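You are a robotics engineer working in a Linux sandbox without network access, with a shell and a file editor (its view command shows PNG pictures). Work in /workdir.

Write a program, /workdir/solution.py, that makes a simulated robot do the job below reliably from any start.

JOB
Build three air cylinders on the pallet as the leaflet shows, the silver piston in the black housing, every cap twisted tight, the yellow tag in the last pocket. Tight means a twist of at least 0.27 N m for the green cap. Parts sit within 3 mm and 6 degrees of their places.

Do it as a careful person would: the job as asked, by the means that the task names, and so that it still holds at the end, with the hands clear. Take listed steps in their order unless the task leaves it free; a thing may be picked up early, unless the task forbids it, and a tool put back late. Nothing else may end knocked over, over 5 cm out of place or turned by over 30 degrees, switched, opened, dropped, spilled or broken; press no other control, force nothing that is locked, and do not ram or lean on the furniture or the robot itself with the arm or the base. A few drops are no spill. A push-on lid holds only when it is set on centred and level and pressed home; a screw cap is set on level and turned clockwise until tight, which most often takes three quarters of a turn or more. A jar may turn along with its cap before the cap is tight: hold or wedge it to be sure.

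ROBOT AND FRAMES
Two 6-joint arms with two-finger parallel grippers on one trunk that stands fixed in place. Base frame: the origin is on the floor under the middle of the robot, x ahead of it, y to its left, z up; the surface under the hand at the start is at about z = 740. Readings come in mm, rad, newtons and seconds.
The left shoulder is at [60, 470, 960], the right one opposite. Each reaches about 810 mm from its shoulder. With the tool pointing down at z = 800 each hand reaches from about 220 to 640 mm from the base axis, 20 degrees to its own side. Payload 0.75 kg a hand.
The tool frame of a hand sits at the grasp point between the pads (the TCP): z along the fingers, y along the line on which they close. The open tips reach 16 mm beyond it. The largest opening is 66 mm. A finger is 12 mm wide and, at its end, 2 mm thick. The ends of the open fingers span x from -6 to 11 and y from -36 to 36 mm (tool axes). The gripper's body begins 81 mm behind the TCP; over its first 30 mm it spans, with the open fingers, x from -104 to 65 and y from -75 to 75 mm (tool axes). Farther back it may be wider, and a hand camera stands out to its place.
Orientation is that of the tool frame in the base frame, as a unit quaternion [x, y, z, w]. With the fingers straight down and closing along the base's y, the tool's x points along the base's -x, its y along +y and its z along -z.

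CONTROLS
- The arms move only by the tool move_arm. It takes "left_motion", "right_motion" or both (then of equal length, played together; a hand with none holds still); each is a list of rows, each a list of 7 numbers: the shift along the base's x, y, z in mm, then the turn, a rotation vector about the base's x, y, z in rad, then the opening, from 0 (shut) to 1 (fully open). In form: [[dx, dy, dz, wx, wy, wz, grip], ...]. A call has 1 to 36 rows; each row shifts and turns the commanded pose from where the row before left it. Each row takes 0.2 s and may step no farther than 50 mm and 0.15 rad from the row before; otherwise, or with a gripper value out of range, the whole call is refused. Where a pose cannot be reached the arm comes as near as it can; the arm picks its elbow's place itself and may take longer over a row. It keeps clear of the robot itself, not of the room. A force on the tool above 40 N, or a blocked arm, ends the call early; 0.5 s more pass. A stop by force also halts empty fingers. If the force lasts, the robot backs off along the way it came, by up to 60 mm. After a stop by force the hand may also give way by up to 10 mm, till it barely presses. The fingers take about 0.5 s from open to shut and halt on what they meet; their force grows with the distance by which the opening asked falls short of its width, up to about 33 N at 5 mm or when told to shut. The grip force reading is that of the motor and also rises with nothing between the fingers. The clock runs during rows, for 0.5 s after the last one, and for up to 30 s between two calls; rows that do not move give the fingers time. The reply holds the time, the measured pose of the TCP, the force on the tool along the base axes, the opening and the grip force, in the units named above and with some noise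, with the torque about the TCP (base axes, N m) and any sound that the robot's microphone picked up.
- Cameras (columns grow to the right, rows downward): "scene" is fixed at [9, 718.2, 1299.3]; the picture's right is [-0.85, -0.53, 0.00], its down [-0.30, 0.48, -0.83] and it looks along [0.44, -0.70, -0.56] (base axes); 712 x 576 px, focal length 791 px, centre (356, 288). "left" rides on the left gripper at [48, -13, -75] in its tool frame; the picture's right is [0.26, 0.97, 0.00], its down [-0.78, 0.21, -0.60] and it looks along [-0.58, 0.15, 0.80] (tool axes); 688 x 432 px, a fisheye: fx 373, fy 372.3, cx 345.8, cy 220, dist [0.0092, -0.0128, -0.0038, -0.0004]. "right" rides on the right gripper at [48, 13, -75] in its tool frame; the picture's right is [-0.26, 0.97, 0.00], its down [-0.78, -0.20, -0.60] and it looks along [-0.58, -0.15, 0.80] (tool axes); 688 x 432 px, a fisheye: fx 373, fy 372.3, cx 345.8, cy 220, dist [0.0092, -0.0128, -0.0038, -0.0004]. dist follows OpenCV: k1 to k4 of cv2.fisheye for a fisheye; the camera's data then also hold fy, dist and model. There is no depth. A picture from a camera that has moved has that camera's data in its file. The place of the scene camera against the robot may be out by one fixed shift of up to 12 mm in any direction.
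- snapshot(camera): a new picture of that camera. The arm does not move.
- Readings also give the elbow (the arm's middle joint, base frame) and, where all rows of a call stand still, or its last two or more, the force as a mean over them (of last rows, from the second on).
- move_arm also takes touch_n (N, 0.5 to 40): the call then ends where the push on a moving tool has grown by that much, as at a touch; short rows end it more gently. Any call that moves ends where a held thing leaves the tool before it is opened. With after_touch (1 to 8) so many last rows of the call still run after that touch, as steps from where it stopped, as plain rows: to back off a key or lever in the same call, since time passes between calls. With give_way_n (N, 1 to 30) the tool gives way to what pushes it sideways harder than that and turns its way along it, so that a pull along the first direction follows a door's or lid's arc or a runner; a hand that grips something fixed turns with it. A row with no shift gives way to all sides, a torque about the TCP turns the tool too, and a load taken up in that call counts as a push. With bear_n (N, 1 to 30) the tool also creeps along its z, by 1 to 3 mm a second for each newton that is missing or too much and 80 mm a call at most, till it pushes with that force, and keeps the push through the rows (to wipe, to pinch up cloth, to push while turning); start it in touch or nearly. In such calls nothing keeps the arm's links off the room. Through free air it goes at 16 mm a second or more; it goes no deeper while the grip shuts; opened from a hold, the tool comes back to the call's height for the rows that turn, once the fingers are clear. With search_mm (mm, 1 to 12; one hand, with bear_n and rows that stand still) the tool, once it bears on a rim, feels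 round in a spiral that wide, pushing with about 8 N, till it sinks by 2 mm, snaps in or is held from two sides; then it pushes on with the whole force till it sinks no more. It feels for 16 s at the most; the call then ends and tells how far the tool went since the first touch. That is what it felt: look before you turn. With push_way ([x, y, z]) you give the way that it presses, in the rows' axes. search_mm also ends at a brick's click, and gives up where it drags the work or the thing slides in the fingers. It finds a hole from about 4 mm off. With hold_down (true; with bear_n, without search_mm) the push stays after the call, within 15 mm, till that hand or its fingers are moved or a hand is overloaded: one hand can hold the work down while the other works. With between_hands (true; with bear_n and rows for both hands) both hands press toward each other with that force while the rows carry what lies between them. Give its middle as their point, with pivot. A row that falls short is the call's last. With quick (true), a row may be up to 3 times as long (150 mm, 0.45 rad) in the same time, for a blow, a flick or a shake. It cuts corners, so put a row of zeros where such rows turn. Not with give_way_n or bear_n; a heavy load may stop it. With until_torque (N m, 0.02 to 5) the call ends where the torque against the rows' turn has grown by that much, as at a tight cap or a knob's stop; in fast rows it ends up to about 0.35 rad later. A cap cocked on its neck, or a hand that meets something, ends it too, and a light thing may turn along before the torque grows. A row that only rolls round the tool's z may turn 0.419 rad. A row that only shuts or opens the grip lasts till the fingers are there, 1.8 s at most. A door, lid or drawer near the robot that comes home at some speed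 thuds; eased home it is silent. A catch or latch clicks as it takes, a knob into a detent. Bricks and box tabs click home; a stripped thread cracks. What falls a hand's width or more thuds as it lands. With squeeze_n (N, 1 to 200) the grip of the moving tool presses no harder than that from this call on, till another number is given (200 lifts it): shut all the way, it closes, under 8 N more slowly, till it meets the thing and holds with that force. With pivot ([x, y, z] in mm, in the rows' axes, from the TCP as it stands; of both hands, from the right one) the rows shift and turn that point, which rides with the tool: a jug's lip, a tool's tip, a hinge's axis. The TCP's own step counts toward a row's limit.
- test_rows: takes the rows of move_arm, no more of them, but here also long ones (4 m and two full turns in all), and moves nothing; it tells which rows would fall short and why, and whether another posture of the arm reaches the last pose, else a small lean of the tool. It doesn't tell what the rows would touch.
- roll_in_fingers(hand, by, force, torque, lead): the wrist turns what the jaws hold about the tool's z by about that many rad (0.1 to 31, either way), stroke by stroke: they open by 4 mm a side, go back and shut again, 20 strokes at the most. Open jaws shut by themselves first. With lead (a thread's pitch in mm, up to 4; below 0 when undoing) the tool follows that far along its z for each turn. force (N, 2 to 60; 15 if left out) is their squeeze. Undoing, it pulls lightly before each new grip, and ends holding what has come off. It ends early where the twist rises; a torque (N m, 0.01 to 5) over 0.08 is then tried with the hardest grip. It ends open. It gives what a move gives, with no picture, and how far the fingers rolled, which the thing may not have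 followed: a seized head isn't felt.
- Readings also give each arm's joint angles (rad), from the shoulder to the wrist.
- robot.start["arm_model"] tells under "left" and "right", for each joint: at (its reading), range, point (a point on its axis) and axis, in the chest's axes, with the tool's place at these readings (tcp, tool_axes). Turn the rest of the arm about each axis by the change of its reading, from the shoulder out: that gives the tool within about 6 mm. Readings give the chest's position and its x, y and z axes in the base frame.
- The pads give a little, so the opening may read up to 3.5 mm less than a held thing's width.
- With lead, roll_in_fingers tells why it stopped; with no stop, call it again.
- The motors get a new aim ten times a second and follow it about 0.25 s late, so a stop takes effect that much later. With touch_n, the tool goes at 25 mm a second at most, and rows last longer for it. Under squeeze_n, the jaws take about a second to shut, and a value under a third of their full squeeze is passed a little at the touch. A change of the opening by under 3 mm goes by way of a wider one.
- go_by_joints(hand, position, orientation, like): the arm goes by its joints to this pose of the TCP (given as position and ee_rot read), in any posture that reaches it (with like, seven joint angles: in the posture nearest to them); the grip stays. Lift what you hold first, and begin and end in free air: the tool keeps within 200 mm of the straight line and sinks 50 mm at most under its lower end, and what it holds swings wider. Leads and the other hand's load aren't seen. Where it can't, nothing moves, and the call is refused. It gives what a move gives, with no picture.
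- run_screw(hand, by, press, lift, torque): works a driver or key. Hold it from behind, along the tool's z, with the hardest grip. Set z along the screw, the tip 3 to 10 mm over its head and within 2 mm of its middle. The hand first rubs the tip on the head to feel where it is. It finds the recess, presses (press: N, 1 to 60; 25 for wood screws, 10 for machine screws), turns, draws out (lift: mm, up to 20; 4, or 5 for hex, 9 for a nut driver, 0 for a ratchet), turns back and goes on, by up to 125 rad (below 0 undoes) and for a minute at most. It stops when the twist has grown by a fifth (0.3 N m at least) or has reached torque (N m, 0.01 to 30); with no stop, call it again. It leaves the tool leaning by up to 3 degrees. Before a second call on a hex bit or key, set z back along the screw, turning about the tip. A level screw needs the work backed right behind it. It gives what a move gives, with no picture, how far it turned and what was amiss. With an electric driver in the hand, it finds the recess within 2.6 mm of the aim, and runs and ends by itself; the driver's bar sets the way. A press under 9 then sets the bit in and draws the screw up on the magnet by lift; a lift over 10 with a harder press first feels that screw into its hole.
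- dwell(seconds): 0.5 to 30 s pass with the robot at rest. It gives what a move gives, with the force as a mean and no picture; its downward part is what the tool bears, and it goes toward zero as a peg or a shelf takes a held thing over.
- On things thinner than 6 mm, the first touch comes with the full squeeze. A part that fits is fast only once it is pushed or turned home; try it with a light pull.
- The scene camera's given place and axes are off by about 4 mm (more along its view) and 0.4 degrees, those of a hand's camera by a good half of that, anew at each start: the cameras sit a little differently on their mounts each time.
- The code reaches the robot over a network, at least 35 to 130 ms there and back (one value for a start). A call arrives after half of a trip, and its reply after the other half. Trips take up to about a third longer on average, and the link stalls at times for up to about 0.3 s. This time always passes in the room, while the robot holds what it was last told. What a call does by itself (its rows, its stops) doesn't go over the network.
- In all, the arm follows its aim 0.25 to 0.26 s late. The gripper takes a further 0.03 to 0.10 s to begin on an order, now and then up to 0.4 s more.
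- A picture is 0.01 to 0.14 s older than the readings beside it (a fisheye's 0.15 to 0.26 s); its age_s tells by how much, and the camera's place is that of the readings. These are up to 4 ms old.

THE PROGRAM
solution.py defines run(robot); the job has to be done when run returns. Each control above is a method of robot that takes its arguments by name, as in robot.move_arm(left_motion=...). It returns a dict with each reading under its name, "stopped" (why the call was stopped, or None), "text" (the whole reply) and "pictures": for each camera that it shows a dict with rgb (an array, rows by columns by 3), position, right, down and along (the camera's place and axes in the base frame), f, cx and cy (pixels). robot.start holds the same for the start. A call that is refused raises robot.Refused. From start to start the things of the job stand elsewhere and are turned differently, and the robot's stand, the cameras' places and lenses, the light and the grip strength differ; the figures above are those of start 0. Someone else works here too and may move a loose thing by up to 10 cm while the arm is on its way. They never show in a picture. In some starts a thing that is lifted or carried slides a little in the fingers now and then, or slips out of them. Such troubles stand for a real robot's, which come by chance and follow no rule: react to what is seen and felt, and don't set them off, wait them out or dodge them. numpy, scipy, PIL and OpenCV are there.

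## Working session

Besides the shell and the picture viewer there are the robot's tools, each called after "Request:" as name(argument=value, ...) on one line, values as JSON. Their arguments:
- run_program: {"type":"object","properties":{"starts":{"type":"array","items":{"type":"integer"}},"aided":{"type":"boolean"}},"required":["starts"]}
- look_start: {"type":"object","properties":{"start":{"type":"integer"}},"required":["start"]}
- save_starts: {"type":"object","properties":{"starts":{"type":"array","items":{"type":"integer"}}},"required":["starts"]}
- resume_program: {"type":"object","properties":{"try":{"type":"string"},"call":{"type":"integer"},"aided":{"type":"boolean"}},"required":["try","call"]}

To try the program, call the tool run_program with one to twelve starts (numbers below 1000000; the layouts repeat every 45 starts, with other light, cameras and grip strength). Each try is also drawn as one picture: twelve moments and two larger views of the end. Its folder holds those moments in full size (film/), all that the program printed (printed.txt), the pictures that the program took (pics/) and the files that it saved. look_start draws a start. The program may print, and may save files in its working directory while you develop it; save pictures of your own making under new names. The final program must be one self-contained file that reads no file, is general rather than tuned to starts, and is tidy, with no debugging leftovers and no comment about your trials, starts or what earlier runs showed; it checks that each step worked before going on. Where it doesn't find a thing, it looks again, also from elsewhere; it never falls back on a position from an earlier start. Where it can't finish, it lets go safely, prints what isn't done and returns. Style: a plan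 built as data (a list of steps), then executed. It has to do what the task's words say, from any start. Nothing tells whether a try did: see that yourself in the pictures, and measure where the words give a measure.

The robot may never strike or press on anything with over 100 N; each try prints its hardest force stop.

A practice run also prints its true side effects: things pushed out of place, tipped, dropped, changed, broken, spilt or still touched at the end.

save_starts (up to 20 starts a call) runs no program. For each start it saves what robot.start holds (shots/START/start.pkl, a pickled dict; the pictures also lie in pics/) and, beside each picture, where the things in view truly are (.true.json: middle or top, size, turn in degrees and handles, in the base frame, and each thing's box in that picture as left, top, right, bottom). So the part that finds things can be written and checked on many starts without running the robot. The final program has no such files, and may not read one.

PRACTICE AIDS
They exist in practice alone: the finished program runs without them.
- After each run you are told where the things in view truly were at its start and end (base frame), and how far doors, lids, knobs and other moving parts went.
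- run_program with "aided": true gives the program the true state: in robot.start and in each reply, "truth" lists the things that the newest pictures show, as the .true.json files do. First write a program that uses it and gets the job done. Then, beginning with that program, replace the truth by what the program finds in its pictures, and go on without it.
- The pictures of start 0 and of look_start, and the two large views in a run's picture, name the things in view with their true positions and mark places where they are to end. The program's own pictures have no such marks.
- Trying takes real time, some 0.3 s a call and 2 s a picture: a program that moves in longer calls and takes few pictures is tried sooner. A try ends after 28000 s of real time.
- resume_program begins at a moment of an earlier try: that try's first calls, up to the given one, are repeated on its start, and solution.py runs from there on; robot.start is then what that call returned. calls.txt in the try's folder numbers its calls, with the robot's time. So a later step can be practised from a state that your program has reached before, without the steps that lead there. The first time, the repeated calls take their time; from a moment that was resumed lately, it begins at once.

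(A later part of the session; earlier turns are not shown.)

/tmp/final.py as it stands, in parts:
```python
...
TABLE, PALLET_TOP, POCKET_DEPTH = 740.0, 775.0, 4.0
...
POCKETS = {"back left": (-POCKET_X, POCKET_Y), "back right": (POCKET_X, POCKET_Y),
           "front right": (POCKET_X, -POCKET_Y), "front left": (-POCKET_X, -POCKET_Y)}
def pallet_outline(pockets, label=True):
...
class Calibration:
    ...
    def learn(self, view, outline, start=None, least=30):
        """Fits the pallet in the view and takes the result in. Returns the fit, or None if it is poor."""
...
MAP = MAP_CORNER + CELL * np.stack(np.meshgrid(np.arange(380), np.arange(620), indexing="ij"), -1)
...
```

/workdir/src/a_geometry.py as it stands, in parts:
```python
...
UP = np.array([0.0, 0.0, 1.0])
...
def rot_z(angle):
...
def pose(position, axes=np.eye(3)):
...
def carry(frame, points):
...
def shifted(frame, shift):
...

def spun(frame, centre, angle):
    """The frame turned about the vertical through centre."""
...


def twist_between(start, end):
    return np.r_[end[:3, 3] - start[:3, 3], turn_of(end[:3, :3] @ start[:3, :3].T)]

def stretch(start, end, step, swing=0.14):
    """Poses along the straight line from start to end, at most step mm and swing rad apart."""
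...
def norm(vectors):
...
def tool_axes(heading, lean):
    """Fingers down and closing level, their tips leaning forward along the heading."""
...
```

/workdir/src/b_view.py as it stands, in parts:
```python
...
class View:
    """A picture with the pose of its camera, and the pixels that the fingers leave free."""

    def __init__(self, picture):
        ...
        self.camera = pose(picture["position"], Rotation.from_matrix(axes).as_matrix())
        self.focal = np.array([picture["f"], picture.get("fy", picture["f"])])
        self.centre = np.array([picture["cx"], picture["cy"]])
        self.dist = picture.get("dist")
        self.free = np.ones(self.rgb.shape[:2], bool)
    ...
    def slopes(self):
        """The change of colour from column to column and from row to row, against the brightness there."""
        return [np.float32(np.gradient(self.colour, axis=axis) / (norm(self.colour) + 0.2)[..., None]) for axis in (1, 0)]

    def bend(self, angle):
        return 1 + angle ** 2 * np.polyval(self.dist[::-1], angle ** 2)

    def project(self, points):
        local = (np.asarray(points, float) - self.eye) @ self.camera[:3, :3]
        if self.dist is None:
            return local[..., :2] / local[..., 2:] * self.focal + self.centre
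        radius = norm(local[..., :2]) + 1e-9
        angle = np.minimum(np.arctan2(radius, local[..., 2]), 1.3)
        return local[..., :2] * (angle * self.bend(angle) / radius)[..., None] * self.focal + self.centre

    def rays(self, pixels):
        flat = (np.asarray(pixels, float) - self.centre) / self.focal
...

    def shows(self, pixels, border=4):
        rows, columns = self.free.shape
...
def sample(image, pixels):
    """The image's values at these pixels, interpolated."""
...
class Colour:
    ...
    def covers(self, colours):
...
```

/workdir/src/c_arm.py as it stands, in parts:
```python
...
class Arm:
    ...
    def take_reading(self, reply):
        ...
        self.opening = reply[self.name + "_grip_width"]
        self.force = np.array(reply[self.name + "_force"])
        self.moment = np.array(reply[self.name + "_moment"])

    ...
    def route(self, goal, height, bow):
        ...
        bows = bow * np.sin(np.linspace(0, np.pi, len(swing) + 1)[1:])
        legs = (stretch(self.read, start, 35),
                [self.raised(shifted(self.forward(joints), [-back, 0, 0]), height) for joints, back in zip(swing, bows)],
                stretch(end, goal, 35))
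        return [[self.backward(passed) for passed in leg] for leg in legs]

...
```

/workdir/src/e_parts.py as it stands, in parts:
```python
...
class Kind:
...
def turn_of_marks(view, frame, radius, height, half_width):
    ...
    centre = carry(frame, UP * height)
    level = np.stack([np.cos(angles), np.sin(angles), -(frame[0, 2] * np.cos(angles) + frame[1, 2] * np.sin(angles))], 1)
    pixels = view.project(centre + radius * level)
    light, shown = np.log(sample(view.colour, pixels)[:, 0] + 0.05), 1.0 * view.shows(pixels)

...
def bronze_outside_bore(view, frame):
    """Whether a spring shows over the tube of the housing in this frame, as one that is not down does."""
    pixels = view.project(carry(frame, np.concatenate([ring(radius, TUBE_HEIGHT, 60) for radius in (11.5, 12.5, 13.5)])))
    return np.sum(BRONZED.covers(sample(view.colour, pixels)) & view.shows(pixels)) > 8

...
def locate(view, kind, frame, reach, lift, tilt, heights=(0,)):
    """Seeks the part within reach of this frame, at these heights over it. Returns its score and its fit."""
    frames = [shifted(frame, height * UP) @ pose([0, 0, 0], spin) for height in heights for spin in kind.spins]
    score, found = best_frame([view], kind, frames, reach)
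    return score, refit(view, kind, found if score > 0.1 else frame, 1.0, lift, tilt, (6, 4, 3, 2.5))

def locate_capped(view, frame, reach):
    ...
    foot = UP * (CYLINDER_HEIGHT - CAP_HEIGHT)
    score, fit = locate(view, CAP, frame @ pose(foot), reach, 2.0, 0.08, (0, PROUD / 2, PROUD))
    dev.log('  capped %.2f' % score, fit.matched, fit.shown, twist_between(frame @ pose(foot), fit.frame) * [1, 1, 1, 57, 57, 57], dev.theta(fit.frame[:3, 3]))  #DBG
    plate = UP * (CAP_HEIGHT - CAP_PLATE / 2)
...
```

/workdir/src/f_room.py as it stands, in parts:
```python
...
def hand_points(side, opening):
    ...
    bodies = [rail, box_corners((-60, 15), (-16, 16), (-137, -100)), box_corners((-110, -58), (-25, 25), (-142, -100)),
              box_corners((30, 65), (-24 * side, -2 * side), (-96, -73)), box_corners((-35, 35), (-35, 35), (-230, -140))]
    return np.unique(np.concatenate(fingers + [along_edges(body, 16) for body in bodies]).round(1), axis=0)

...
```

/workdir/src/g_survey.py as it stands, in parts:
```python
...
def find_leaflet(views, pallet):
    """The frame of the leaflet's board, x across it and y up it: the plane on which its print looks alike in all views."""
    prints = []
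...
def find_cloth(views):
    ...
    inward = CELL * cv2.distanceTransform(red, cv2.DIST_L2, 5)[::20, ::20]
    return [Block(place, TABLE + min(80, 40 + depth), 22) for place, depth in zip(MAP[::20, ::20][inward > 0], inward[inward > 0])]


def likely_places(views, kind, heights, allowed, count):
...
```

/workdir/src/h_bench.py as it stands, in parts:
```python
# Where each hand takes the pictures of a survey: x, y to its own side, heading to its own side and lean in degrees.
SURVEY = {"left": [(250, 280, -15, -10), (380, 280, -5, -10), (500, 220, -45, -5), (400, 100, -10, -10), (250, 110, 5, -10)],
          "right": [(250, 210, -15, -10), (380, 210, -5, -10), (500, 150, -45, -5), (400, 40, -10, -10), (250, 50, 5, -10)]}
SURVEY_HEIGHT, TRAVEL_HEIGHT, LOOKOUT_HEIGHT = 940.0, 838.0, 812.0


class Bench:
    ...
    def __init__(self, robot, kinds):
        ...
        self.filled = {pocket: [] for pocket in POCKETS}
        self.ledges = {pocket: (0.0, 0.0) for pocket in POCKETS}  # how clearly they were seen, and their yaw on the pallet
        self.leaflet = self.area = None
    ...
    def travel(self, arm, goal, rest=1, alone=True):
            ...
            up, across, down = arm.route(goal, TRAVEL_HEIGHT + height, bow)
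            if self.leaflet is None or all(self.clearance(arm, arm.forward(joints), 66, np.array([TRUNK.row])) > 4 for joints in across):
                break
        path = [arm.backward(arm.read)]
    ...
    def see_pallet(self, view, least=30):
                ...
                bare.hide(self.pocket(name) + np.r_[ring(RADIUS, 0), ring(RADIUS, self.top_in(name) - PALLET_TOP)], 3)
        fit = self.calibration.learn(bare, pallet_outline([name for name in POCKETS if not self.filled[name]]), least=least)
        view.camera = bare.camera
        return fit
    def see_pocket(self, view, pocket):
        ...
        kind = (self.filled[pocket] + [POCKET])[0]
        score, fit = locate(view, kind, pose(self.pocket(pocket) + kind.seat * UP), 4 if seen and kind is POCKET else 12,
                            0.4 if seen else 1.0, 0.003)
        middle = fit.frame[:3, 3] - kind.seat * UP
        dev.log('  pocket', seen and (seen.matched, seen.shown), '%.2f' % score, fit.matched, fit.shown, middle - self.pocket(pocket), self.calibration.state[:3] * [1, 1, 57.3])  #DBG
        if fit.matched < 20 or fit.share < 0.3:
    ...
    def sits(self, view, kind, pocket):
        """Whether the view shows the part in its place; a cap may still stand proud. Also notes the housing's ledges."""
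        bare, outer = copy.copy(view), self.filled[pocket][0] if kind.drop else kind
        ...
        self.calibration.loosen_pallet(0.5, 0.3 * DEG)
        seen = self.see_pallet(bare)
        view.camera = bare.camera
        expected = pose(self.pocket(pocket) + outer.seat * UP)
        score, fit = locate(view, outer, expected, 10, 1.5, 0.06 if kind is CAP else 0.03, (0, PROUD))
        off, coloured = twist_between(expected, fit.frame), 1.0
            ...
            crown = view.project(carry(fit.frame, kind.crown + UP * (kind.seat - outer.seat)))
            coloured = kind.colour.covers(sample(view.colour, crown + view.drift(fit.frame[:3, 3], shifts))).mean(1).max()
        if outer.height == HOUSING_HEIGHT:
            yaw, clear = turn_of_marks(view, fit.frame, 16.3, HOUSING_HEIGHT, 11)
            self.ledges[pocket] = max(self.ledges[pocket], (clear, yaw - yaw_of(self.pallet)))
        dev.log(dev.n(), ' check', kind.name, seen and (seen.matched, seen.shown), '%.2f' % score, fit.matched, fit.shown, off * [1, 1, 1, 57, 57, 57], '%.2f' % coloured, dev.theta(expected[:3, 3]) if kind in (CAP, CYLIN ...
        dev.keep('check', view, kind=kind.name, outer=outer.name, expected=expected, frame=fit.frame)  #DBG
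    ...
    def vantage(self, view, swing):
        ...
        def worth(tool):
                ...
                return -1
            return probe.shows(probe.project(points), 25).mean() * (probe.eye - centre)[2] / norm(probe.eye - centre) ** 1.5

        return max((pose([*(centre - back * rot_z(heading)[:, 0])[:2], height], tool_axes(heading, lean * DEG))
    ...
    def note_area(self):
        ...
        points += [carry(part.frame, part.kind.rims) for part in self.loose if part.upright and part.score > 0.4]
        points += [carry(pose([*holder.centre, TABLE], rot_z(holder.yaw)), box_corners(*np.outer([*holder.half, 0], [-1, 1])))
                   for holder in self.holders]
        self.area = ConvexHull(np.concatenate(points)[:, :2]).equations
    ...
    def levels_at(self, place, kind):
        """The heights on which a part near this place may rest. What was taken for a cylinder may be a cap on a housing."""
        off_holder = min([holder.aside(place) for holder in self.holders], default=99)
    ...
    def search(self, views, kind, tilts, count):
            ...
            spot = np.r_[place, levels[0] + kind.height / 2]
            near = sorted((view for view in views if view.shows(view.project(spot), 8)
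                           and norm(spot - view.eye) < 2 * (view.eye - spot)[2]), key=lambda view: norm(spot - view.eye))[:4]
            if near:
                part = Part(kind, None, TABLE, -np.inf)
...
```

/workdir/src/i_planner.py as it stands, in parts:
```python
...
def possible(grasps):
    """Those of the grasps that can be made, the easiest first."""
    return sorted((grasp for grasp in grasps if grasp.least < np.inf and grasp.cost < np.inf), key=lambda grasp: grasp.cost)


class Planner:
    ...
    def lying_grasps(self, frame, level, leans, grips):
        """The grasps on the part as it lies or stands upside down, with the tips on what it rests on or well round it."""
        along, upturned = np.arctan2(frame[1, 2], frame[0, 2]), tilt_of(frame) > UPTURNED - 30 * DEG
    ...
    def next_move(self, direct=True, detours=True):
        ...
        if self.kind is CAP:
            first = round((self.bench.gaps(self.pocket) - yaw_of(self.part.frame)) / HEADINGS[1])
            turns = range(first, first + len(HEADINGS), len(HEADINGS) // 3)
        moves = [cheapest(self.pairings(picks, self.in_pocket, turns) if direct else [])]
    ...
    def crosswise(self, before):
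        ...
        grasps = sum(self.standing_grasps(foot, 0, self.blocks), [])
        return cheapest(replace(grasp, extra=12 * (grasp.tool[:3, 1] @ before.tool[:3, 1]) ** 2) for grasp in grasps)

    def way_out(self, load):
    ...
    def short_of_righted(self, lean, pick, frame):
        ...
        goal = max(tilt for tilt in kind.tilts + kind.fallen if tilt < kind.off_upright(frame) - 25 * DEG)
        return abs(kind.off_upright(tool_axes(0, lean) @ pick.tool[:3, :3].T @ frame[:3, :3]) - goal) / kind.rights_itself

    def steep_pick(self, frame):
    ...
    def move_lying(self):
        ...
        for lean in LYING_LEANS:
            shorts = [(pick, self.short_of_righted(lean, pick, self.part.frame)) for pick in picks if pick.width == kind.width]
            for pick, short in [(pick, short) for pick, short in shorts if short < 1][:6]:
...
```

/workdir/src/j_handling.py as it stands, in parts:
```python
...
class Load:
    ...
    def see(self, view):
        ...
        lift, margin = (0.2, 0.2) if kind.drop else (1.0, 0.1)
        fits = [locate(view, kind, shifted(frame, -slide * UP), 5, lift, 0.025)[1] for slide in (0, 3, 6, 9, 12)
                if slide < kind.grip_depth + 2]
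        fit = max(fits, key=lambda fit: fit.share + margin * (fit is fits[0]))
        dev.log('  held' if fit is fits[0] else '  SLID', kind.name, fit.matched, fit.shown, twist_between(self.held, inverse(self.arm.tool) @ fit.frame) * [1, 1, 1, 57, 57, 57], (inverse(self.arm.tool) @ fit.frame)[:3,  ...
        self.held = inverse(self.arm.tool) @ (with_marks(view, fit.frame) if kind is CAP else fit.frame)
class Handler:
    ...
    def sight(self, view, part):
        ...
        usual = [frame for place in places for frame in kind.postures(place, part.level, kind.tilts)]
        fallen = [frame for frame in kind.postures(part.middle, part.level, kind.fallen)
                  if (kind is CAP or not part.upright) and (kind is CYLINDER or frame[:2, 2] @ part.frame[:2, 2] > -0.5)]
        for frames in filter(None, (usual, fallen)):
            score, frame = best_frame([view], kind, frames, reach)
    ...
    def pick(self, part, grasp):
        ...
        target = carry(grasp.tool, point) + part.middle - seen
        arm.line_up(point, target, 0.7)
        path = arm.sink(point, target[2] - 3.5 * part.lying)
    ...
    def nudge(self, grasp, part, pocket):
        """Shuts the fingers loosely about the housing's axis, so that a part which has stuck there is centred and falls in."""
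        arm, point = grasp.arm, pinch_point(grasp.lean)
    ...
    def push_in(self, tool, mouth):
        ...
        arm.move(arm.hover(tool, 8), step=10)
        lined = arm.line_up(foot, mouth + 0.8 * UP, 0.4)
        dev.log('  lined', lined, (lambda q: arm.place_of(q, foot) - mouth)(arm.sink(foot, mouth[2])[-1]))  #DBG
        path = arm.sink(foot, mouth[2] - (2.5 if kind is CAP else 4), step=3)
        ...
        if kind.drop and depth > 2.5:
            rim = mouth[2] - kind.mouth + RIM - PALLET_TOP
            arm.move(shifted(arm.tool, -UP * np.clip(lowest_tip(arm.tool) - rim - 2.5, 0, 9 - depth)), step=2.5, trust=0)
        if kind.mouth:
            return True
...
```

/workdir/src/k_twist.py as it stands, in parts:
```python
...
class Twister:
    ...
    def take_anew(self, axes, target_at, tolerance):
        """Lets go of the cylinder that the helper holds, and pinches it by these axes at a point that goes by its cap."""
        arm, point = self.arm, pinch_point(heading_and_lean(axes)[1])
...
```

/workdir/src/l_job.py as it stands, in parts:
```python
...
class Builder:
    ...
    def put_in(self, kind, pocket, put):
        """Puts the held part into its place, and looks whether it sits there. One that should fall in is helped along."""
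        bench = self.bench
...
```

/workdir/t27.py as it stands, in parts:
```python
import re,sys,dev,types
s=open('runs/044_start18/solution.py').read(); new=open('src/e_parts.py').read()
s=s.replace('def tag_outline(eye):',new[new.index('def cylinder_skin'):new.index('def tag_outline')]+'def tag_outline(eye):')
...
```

```bash
cd /workdir; cp -r src src_bak44; cat > e.py <<'EOF'
from sub import *
f='a_geometry.py'
between(f,"def spun(","def twist_between","")
f='b_view.py'
between(f,"    def rays(self","    def shows(","")
between(f,"    def bend(self","    def project(","")
sub(f,"""        if self.dist is None:
            return local[..., :2] / local[..., 2:] * self.focal + self.centre
""","")
sub(f,"""        return local[..., :2] * (angle * self.bend(angle) / radius)[..., None] * self.focal + self.centre
""","""        bent = angle * (1 + angle ** 2 * np.polyval(self.dist[::-1], angle ** 2))
        return local[..., :2] * (bent / radius)[..., None] * self.focal + self.centre
""")
sub(f,'picture.get("fy", picture["f"])','picture["fy"]')
sub(f,'picture.get("dist")','picture["dist"]')
sub(f,"A picture with the pose of its camera, and","A hand's fisheye picture with the pose of its camera, and")
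sub(f,"""        return [np.float32(np.gradient(self.colour, axis=axis) / (norm(self.colour) + 0.2)[..., None]) for axis in (1, 0)]
""","""        brightness = norm(self.colour)[..., None] + 0.2
        return [np.float32(np.gradient(self.colour, axis=axis) / brightness) for axis in (1, 0)]
""")
f='c_arm.py'
sub(f,"""        self.force = np.array(reply[self.name + "_force"])
""","""        self.force = np.array(reply[self.name + "_force"])  #DBG
""")
sub(f,"""        legs = (stretch(self.read, start, 35),
                [self.raised(shifted(self.forward(joints), [-back, 0, 0]), height) for joints, back in zip(swing, bows)],
                stretch(end, goal, 35))
""","""        across = [shifted(self.forward(joints), [-back, 0, 0]) for joints, back in zip(swing, bows)]
        legs = stretch(self.read, start, 35), [self.raised(tool, height) for tool in across], stretch(end, goal, 35)
""")
f='e_parts.py'
sub(f,"""    level = np.stack([np.cos(angles), np.sin(angles), -(frame[0, 2] * np.cos(angles) + frame[1, 2] * np.sin(angles))], 1)
    pixels = view.project(centre + radius * level)
""","""    outward = np.stack([np.cos(angles), np.sin(angles)], 1)
    pixels = view.project(centre + radius * np.c_[outward, -outward @ frame[:2, 2]])
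""")
sub(f,"""    pixels = view.project(carry(frame, np.concatenate([ring(radius, TUBE_HEIGHT, 60) for radius in (11.5, 12.5, 13.5)])))
""","""    tube = np.concatenate([ring(radius, TUBE_HEIGHT, 60) for radius in (11.5, 12.5, 13.5)])
    pixels = view.project(carry(frame, tube))
""")
sub(f,"Returns its score and its fit.","Returns its fit.")
sub(f,"    return score, refit(view, kind, found","    return refit(view, kind, found")
sub(f,"    score, fit = locate(view, CAP,","    fit = locate(view, CAP,")
sub(f,"dev.log('  capped %.2f' % score,","dev.log('  capped',")
f='f_room.py'
sub(f,"""(-96, -73)), box_corners((-35, 35)""","""(-96, -73)),
              box_corners((-35, 35)""")
f='g_survey.py'
sub(f,"The frame of the leaflet's board, x across it and y up it: the plane on which its print looks alike in all views.","The frame of the leaflet's board, x across and y up it: the plane on which its print is alike in all views.")
sub(f,"""    return [Block(place, TABLE + min(80, 40 + depth), 22) for place, depth in zip(MAP[::20, ::20][inward > 0], inward[inward > 0])]
""","""    return [Block(place, TABLE + min(80, 40 + depth), 22)
            for place, depth in zip(MAP[::20, ::20][inward > 0], inward[inward > 0])]
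""")
f='h_bench.py'
between(f,'SURVEY = {"left"',"SURVEY_HEIGHT,","""SURVEY = {"left": [(250, 280, -15, -10), (380, 280, -5, -10), (500, 220, -45, -5),
                   (400, 100, -10, -10), (250, 110, 5, -10)],
          "right": [(250, 210, -15, -10), (380, 210, -5, -10), (500, 150, -45, -5),
                    (400, 40, -10, -10), (250, 50, 5, -10)]}
""")
sub(f,"# how clearly they were seen, and their yaw on the pallet","# how clearly they showed, and their yaw there")
sub(f,"""            if self.leaflet is None or all(self.clearance(arm, arm.forward(joints), 66, np.array([TRUNK.row])) > 4 for joints in across):
""","""            rooms = (self.clearance(arm, arm.forward(joints), MAX_OPENING, np.array([TRUNK.row])) for joints in across)
            if self.leaflet is None or all(room > 4 for room in rooms):
""")
sub(f,"""        fit = self.calibration.learn(bare, pallet_outline([name for name in POCKETS if not self.filled[name]]), least=least)
""","""        empty = [name for name in POCKETS if not self.filled[name]]
        fit = self.calibration.learn(bare, pallet_outline(empty), least=least)
""")
sub(f,"        score, fit = locate(view, kind, pose(self.pocket(pocket) + kind.seat * UP), 4 if seen and kind is POCKET else 12,\n                            0.4","        fit = locate(view, kind, pose(self.pocket(pocket) + kind.seat * UP), 4 if seen and kind is POCKET else 12,\n                     0.4")
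sub(f,"seen and (seen.matched, seen.shown), '%.2f' % score, fit.matched, fit.shown, middle","seen and (seen.matched, seen.shown), fit.matched, fit.shown, middle")
sub(f,"a cap may still stand proud. Also notes the housing's ledges.","a cap may stand proud. Also notes the housing's ledges.")
sub(f,"        seen = self.see_pallet(bare)\n        view.camera = bare.camera\n        expected","        self.see_pallet(bare)\n        view.camera = bare.camera\n        expected")
sub(f,"score, fit = locate(view, outer,","fit = locate(view, outer,")
sub(f,"kind.name, seen and (seen.matched, seen.shown), '%.2f' % score, fit.matched","kind.name, fit.matched")
sub(f,"""            coloured = kind.colour.covers(sample(view.colour, crown + view.drift(fit.frame[:3, 3], shifts))).mean(1).max()
""","""            colours = sample(view.colour, crown + view.drift(fit.frame[:3, 3], shifts))
            coloured = kind.colour.covers(colours).mean(1).max()
""")
sub(f,"""            return probe.shows(probe.project(points), 25).mean() * (probe.eye - centre)[2] / norm(probe.eye - centre) ** 1.5
""","""            away = probe.eye - centre
            return probe.shows(probe.project(points), 25).mean() * away[2] / norm(away) ** 1.5
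""")
sub(f,"""rot_z(holder.yaw)), box_corners(*np.outer([*holder.half, 0], [-1, 1])))
                   for holder in self.holders]""","""rot_z(holder.yaw)),
                         box_corners(*np.outer([*holder.half, 0], [-1, 1]))) for holder in self.holders]""")
sub(f,"The heights on which a part near this place may rest. What was taken for a cylinder may be a cap on a housing.","The heights on which a part near this place may rest. What seemed a cylinder may be a cap on a housing.")
sub(f,"""            near = sorted((view for view in views if view.shows(view.project(spot), 8)
                           and norm(spot - view.eye) < 2 * (view.eye - spot)[2]), key=lambda view: norm(spot - view.eye))[:4]
""","""            near = [view for view in sorted(views, key=lambda view: norm(spot - view.eye))
                    if view.shows(view.project(spot), 8) and norm(spot - view.eye) < 2 * (view.eye - spot)[2]][:4]
""")
f='i_planner.py'
sub(f,"""grasp.cost < np.inf), key=lambda grasp: grasp.cost)""","""grasp.cost < np.inf),
                  key=lambda grasp: grasp.cost)""")
sub(f,"The grasps on the part as it lies or stands upside down, with the tips on what it rests on or well round it.","The grasps on the part as it lies or stands upside down, with the tips on its bed or well round it.")
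sub(f,"""        return abs(kind.off_upright(tool_axes(0, lean) @ pick.tool[:3, :3].T @ frame[:3, :3]) - goal) / kind.rights_itself
""","""        reached = kind.off_upright(tool_axes(0, lean) @ pick.tool[:3, :3].T @ frame[:3, :3])
        return abs(reached - goal) / kind.rights_itself
""")
sub(f,"""self.part.frame)) for pick in picks if pick.width == kind.width]""","""self.part.frame))
                      for pick in picks if pick.width == kind.width]""")
sub(f,"""        return cheapest(replace(grasp, extra=12 * (grasp.tool[:3, 1] @ before.tool[:3, 1]) ** 2) for grasp in grasps)
""","""        best = cheapest(replace(grasp, extra=12 * (grasp.tool[:3, 1] @ before.tool[:3, 1]) ** 2) for grasp in grasps)
        return best if best.cost < np.inf else before
""")
f='j_handling.py'
sub(f,"""        fallen = [frame for frame in kind.postures(part.middle, part.level, kind.fallen)
                  if (kind is CAP or not part.upright) and (kind is CYLINDER or frame[:2, 2] @ part.frame[:2, 2] > -0.5)]
""","""        fallen = kind.postures(part.middle, part.level, kind.fallen) if kind is CAP or not part.upright else []
        fallen = [frame for frame in fallen if kind is CYLINDER or frame[:2, 2] @ part.frame[:2, 2] > -0.5]
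""")
sub(f,"5, lift, 0.025)[1] for slide","5, lift, 0.025) for slide")
sub(f,"Shuts the fingers loosely about the housing's axis, so that a part which has stuck there is centred and falls in.","Shuts the fingers loosely about the housing's axis, so that a part stuck there is centred and falls in.")
sub(f,"""            arm.move(shifted(arm.tool, -UP * np.clip(lowest_tip(arm.tool) - rim - 2.5, 0, 9 - depth)), step=2.5, trust=0)
""","""            further = np.clip(lowest_tip(arm.tool) - rim - 2.5, 0, 9 - depth)
            arm.move(shifted(arm.tool, -further * UP), step=2.5, trust=0)
""")
sub(f,"            rim = mouth[2] - kind.mouth + RIM - PALLET_TOP\n","            rim = mouth[2] - kind.mouth + RIM - PALLET_TOP\n")
sub(f,"        lined = arm.line_up(","        arm.line_up(")
sub(f,"dev.log('  lined', lined,","dev.log('  lined',")
f='k_twist.py'
sub(f,"Lets go of the cylinder that the helper holds, and pinches it by these axes at a point that goes by its cap.","Lets go of the cylinder that the helper holds, and pinches it with these axes at a point found by its cap.")
f='l_job.py'
sub(f,"Puts the held part into its place, and looks whether it sits there. One that should fall in is helped along.","Puts the held part into its place and looks whether it sits. One that should fall in is helped along.")
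EOF
python e.py; ./build.sh; grep -n "locate(" src/*.py | cut -c1-120; grep -n "line_up(" src/*.py | cut -c1-100;  for f in src/*.py; do grep -nv '#DBG' $f | awk -v f=$f '{l=$0; sub(/^[0-9]+:/,"",l); if (length(l)>120) print f":"$0}'; done
```

```text
src/e_parts.py:281:def locate(view, kind, frame, reach, lift, tilt, heights=(0,)):
src/e_parts.py:291:    fit = locate(view, CAP, frame @ pose(foot), reach, 2.0, 0.08, (0, PROUD / 2, PROUD))
src/h_bench.py:157:        fit = locate(view, kind, pose(self.pocket(pocket) + kind.seat * UP), 4 if seen and kind is PO
src/h_bench.py:176:        fit = locate(view, outer, expected, 10, 1.5, 0.06 if kind is CAP else 0.03, (0, PROUD))
src/j_handling.py:56:        fits = [locate(view, kind, shifted(frame, -slide * UP), 5, lift, 0.025) for slide in (0, 3,
src/c_arm.py:190:    def line_up(self, point, target, tolerance, by=SHOULDER, tries=7):
src/j_handling.py:141:        arm.line_up(point, target, 0.7)
src/j_handling.py:147:            arm.line_up(point, target, 1.0, by=ELBOW, tries=4)
src/j_handling.py:228:        arm.line_up(point, target, 0.5)
src/j_handling.py:243:        arm.line_up(foot, mouth + 0.8 * UP, 0.4)
src/k_twist.py:58:        helper.line_up(SIDE_GRIP, target, 1.2, by=ELBOW, tries=4)
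src/k_twist.py:88:            arm.line_up(point, target_at(cap), 0.8 * tolerance, by=ELBOW, tries=5)
```

```bash
cd /workdir && ls && cat build.sh && cat variants.json && wc -l src/*.py
```

```text
__pycache__
build.sh
dev.py
ds.py
e.py
exp.py
exp10.py
exp14.py
exp16.py
exp17.py
exp24.py
exp25.py
exp26.py
exp28.py
exp34.py
exp37.py
exp39.py
exp39_keep.py
exp41.py
exp42.py
head71.py
kept.pkl
lay.py
lg.sh
lib.py
mont.py
off.py
old
pair.py
pair2.py
pair3.py
pair4.py
pair5.py
pics
replay.py
rp.py
runs
shapefit.py
shots
show.py
solution.py
sp.py
src
src_bak44
src_old1
src_old2
src_old3
src_old4
src_old5
src_old6
st.py
start0
stiff.py
sub.py
t.py
t10.py
t11.py
t12.py
t13.py
t14.py
t15.py
t16.py
t17.py
t18.py
t19.py
t2.py
t20.py
t21.py
t22.py
t23.py
t24.py
t25.py
t26.py
t27.py
t28.py
t29.py
t3.py
t30.py
t4.py
t5.py
t6.py
t7.py
t8.py
t9.py
tickets
top.py
truth.py
tw.py
v
variants.json
#!/bin/bash
# usage: build.sh [extra.py] -> development solution.py = src + extra ; build.sh final -> clean solution.py
cd /workdir
(echo "import sys; sys.path.insert(0,'/workdir'); import dev"; cat src/*.py) > lib.py
if [ "$1" = final ]; then cat src/*.py | grep -v '#DBG' > solution.py; else cat lib.py $1 > solution.py; fi
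["r44",[{}]]
   120 src/a_geometry.py
   230 src/b_view.py
   271 src/c_arm.py
   179 src/d_pallet.py
   295 src/e_parts.py
    54 src/f_room.py
    82 src/g_survey.py
   366 src/h_bench.py
   235 src/i_planner.py
   259 src/j_handling.py
   173 src/k_twist.py
   153 src/l_job.py
  2417 total
```

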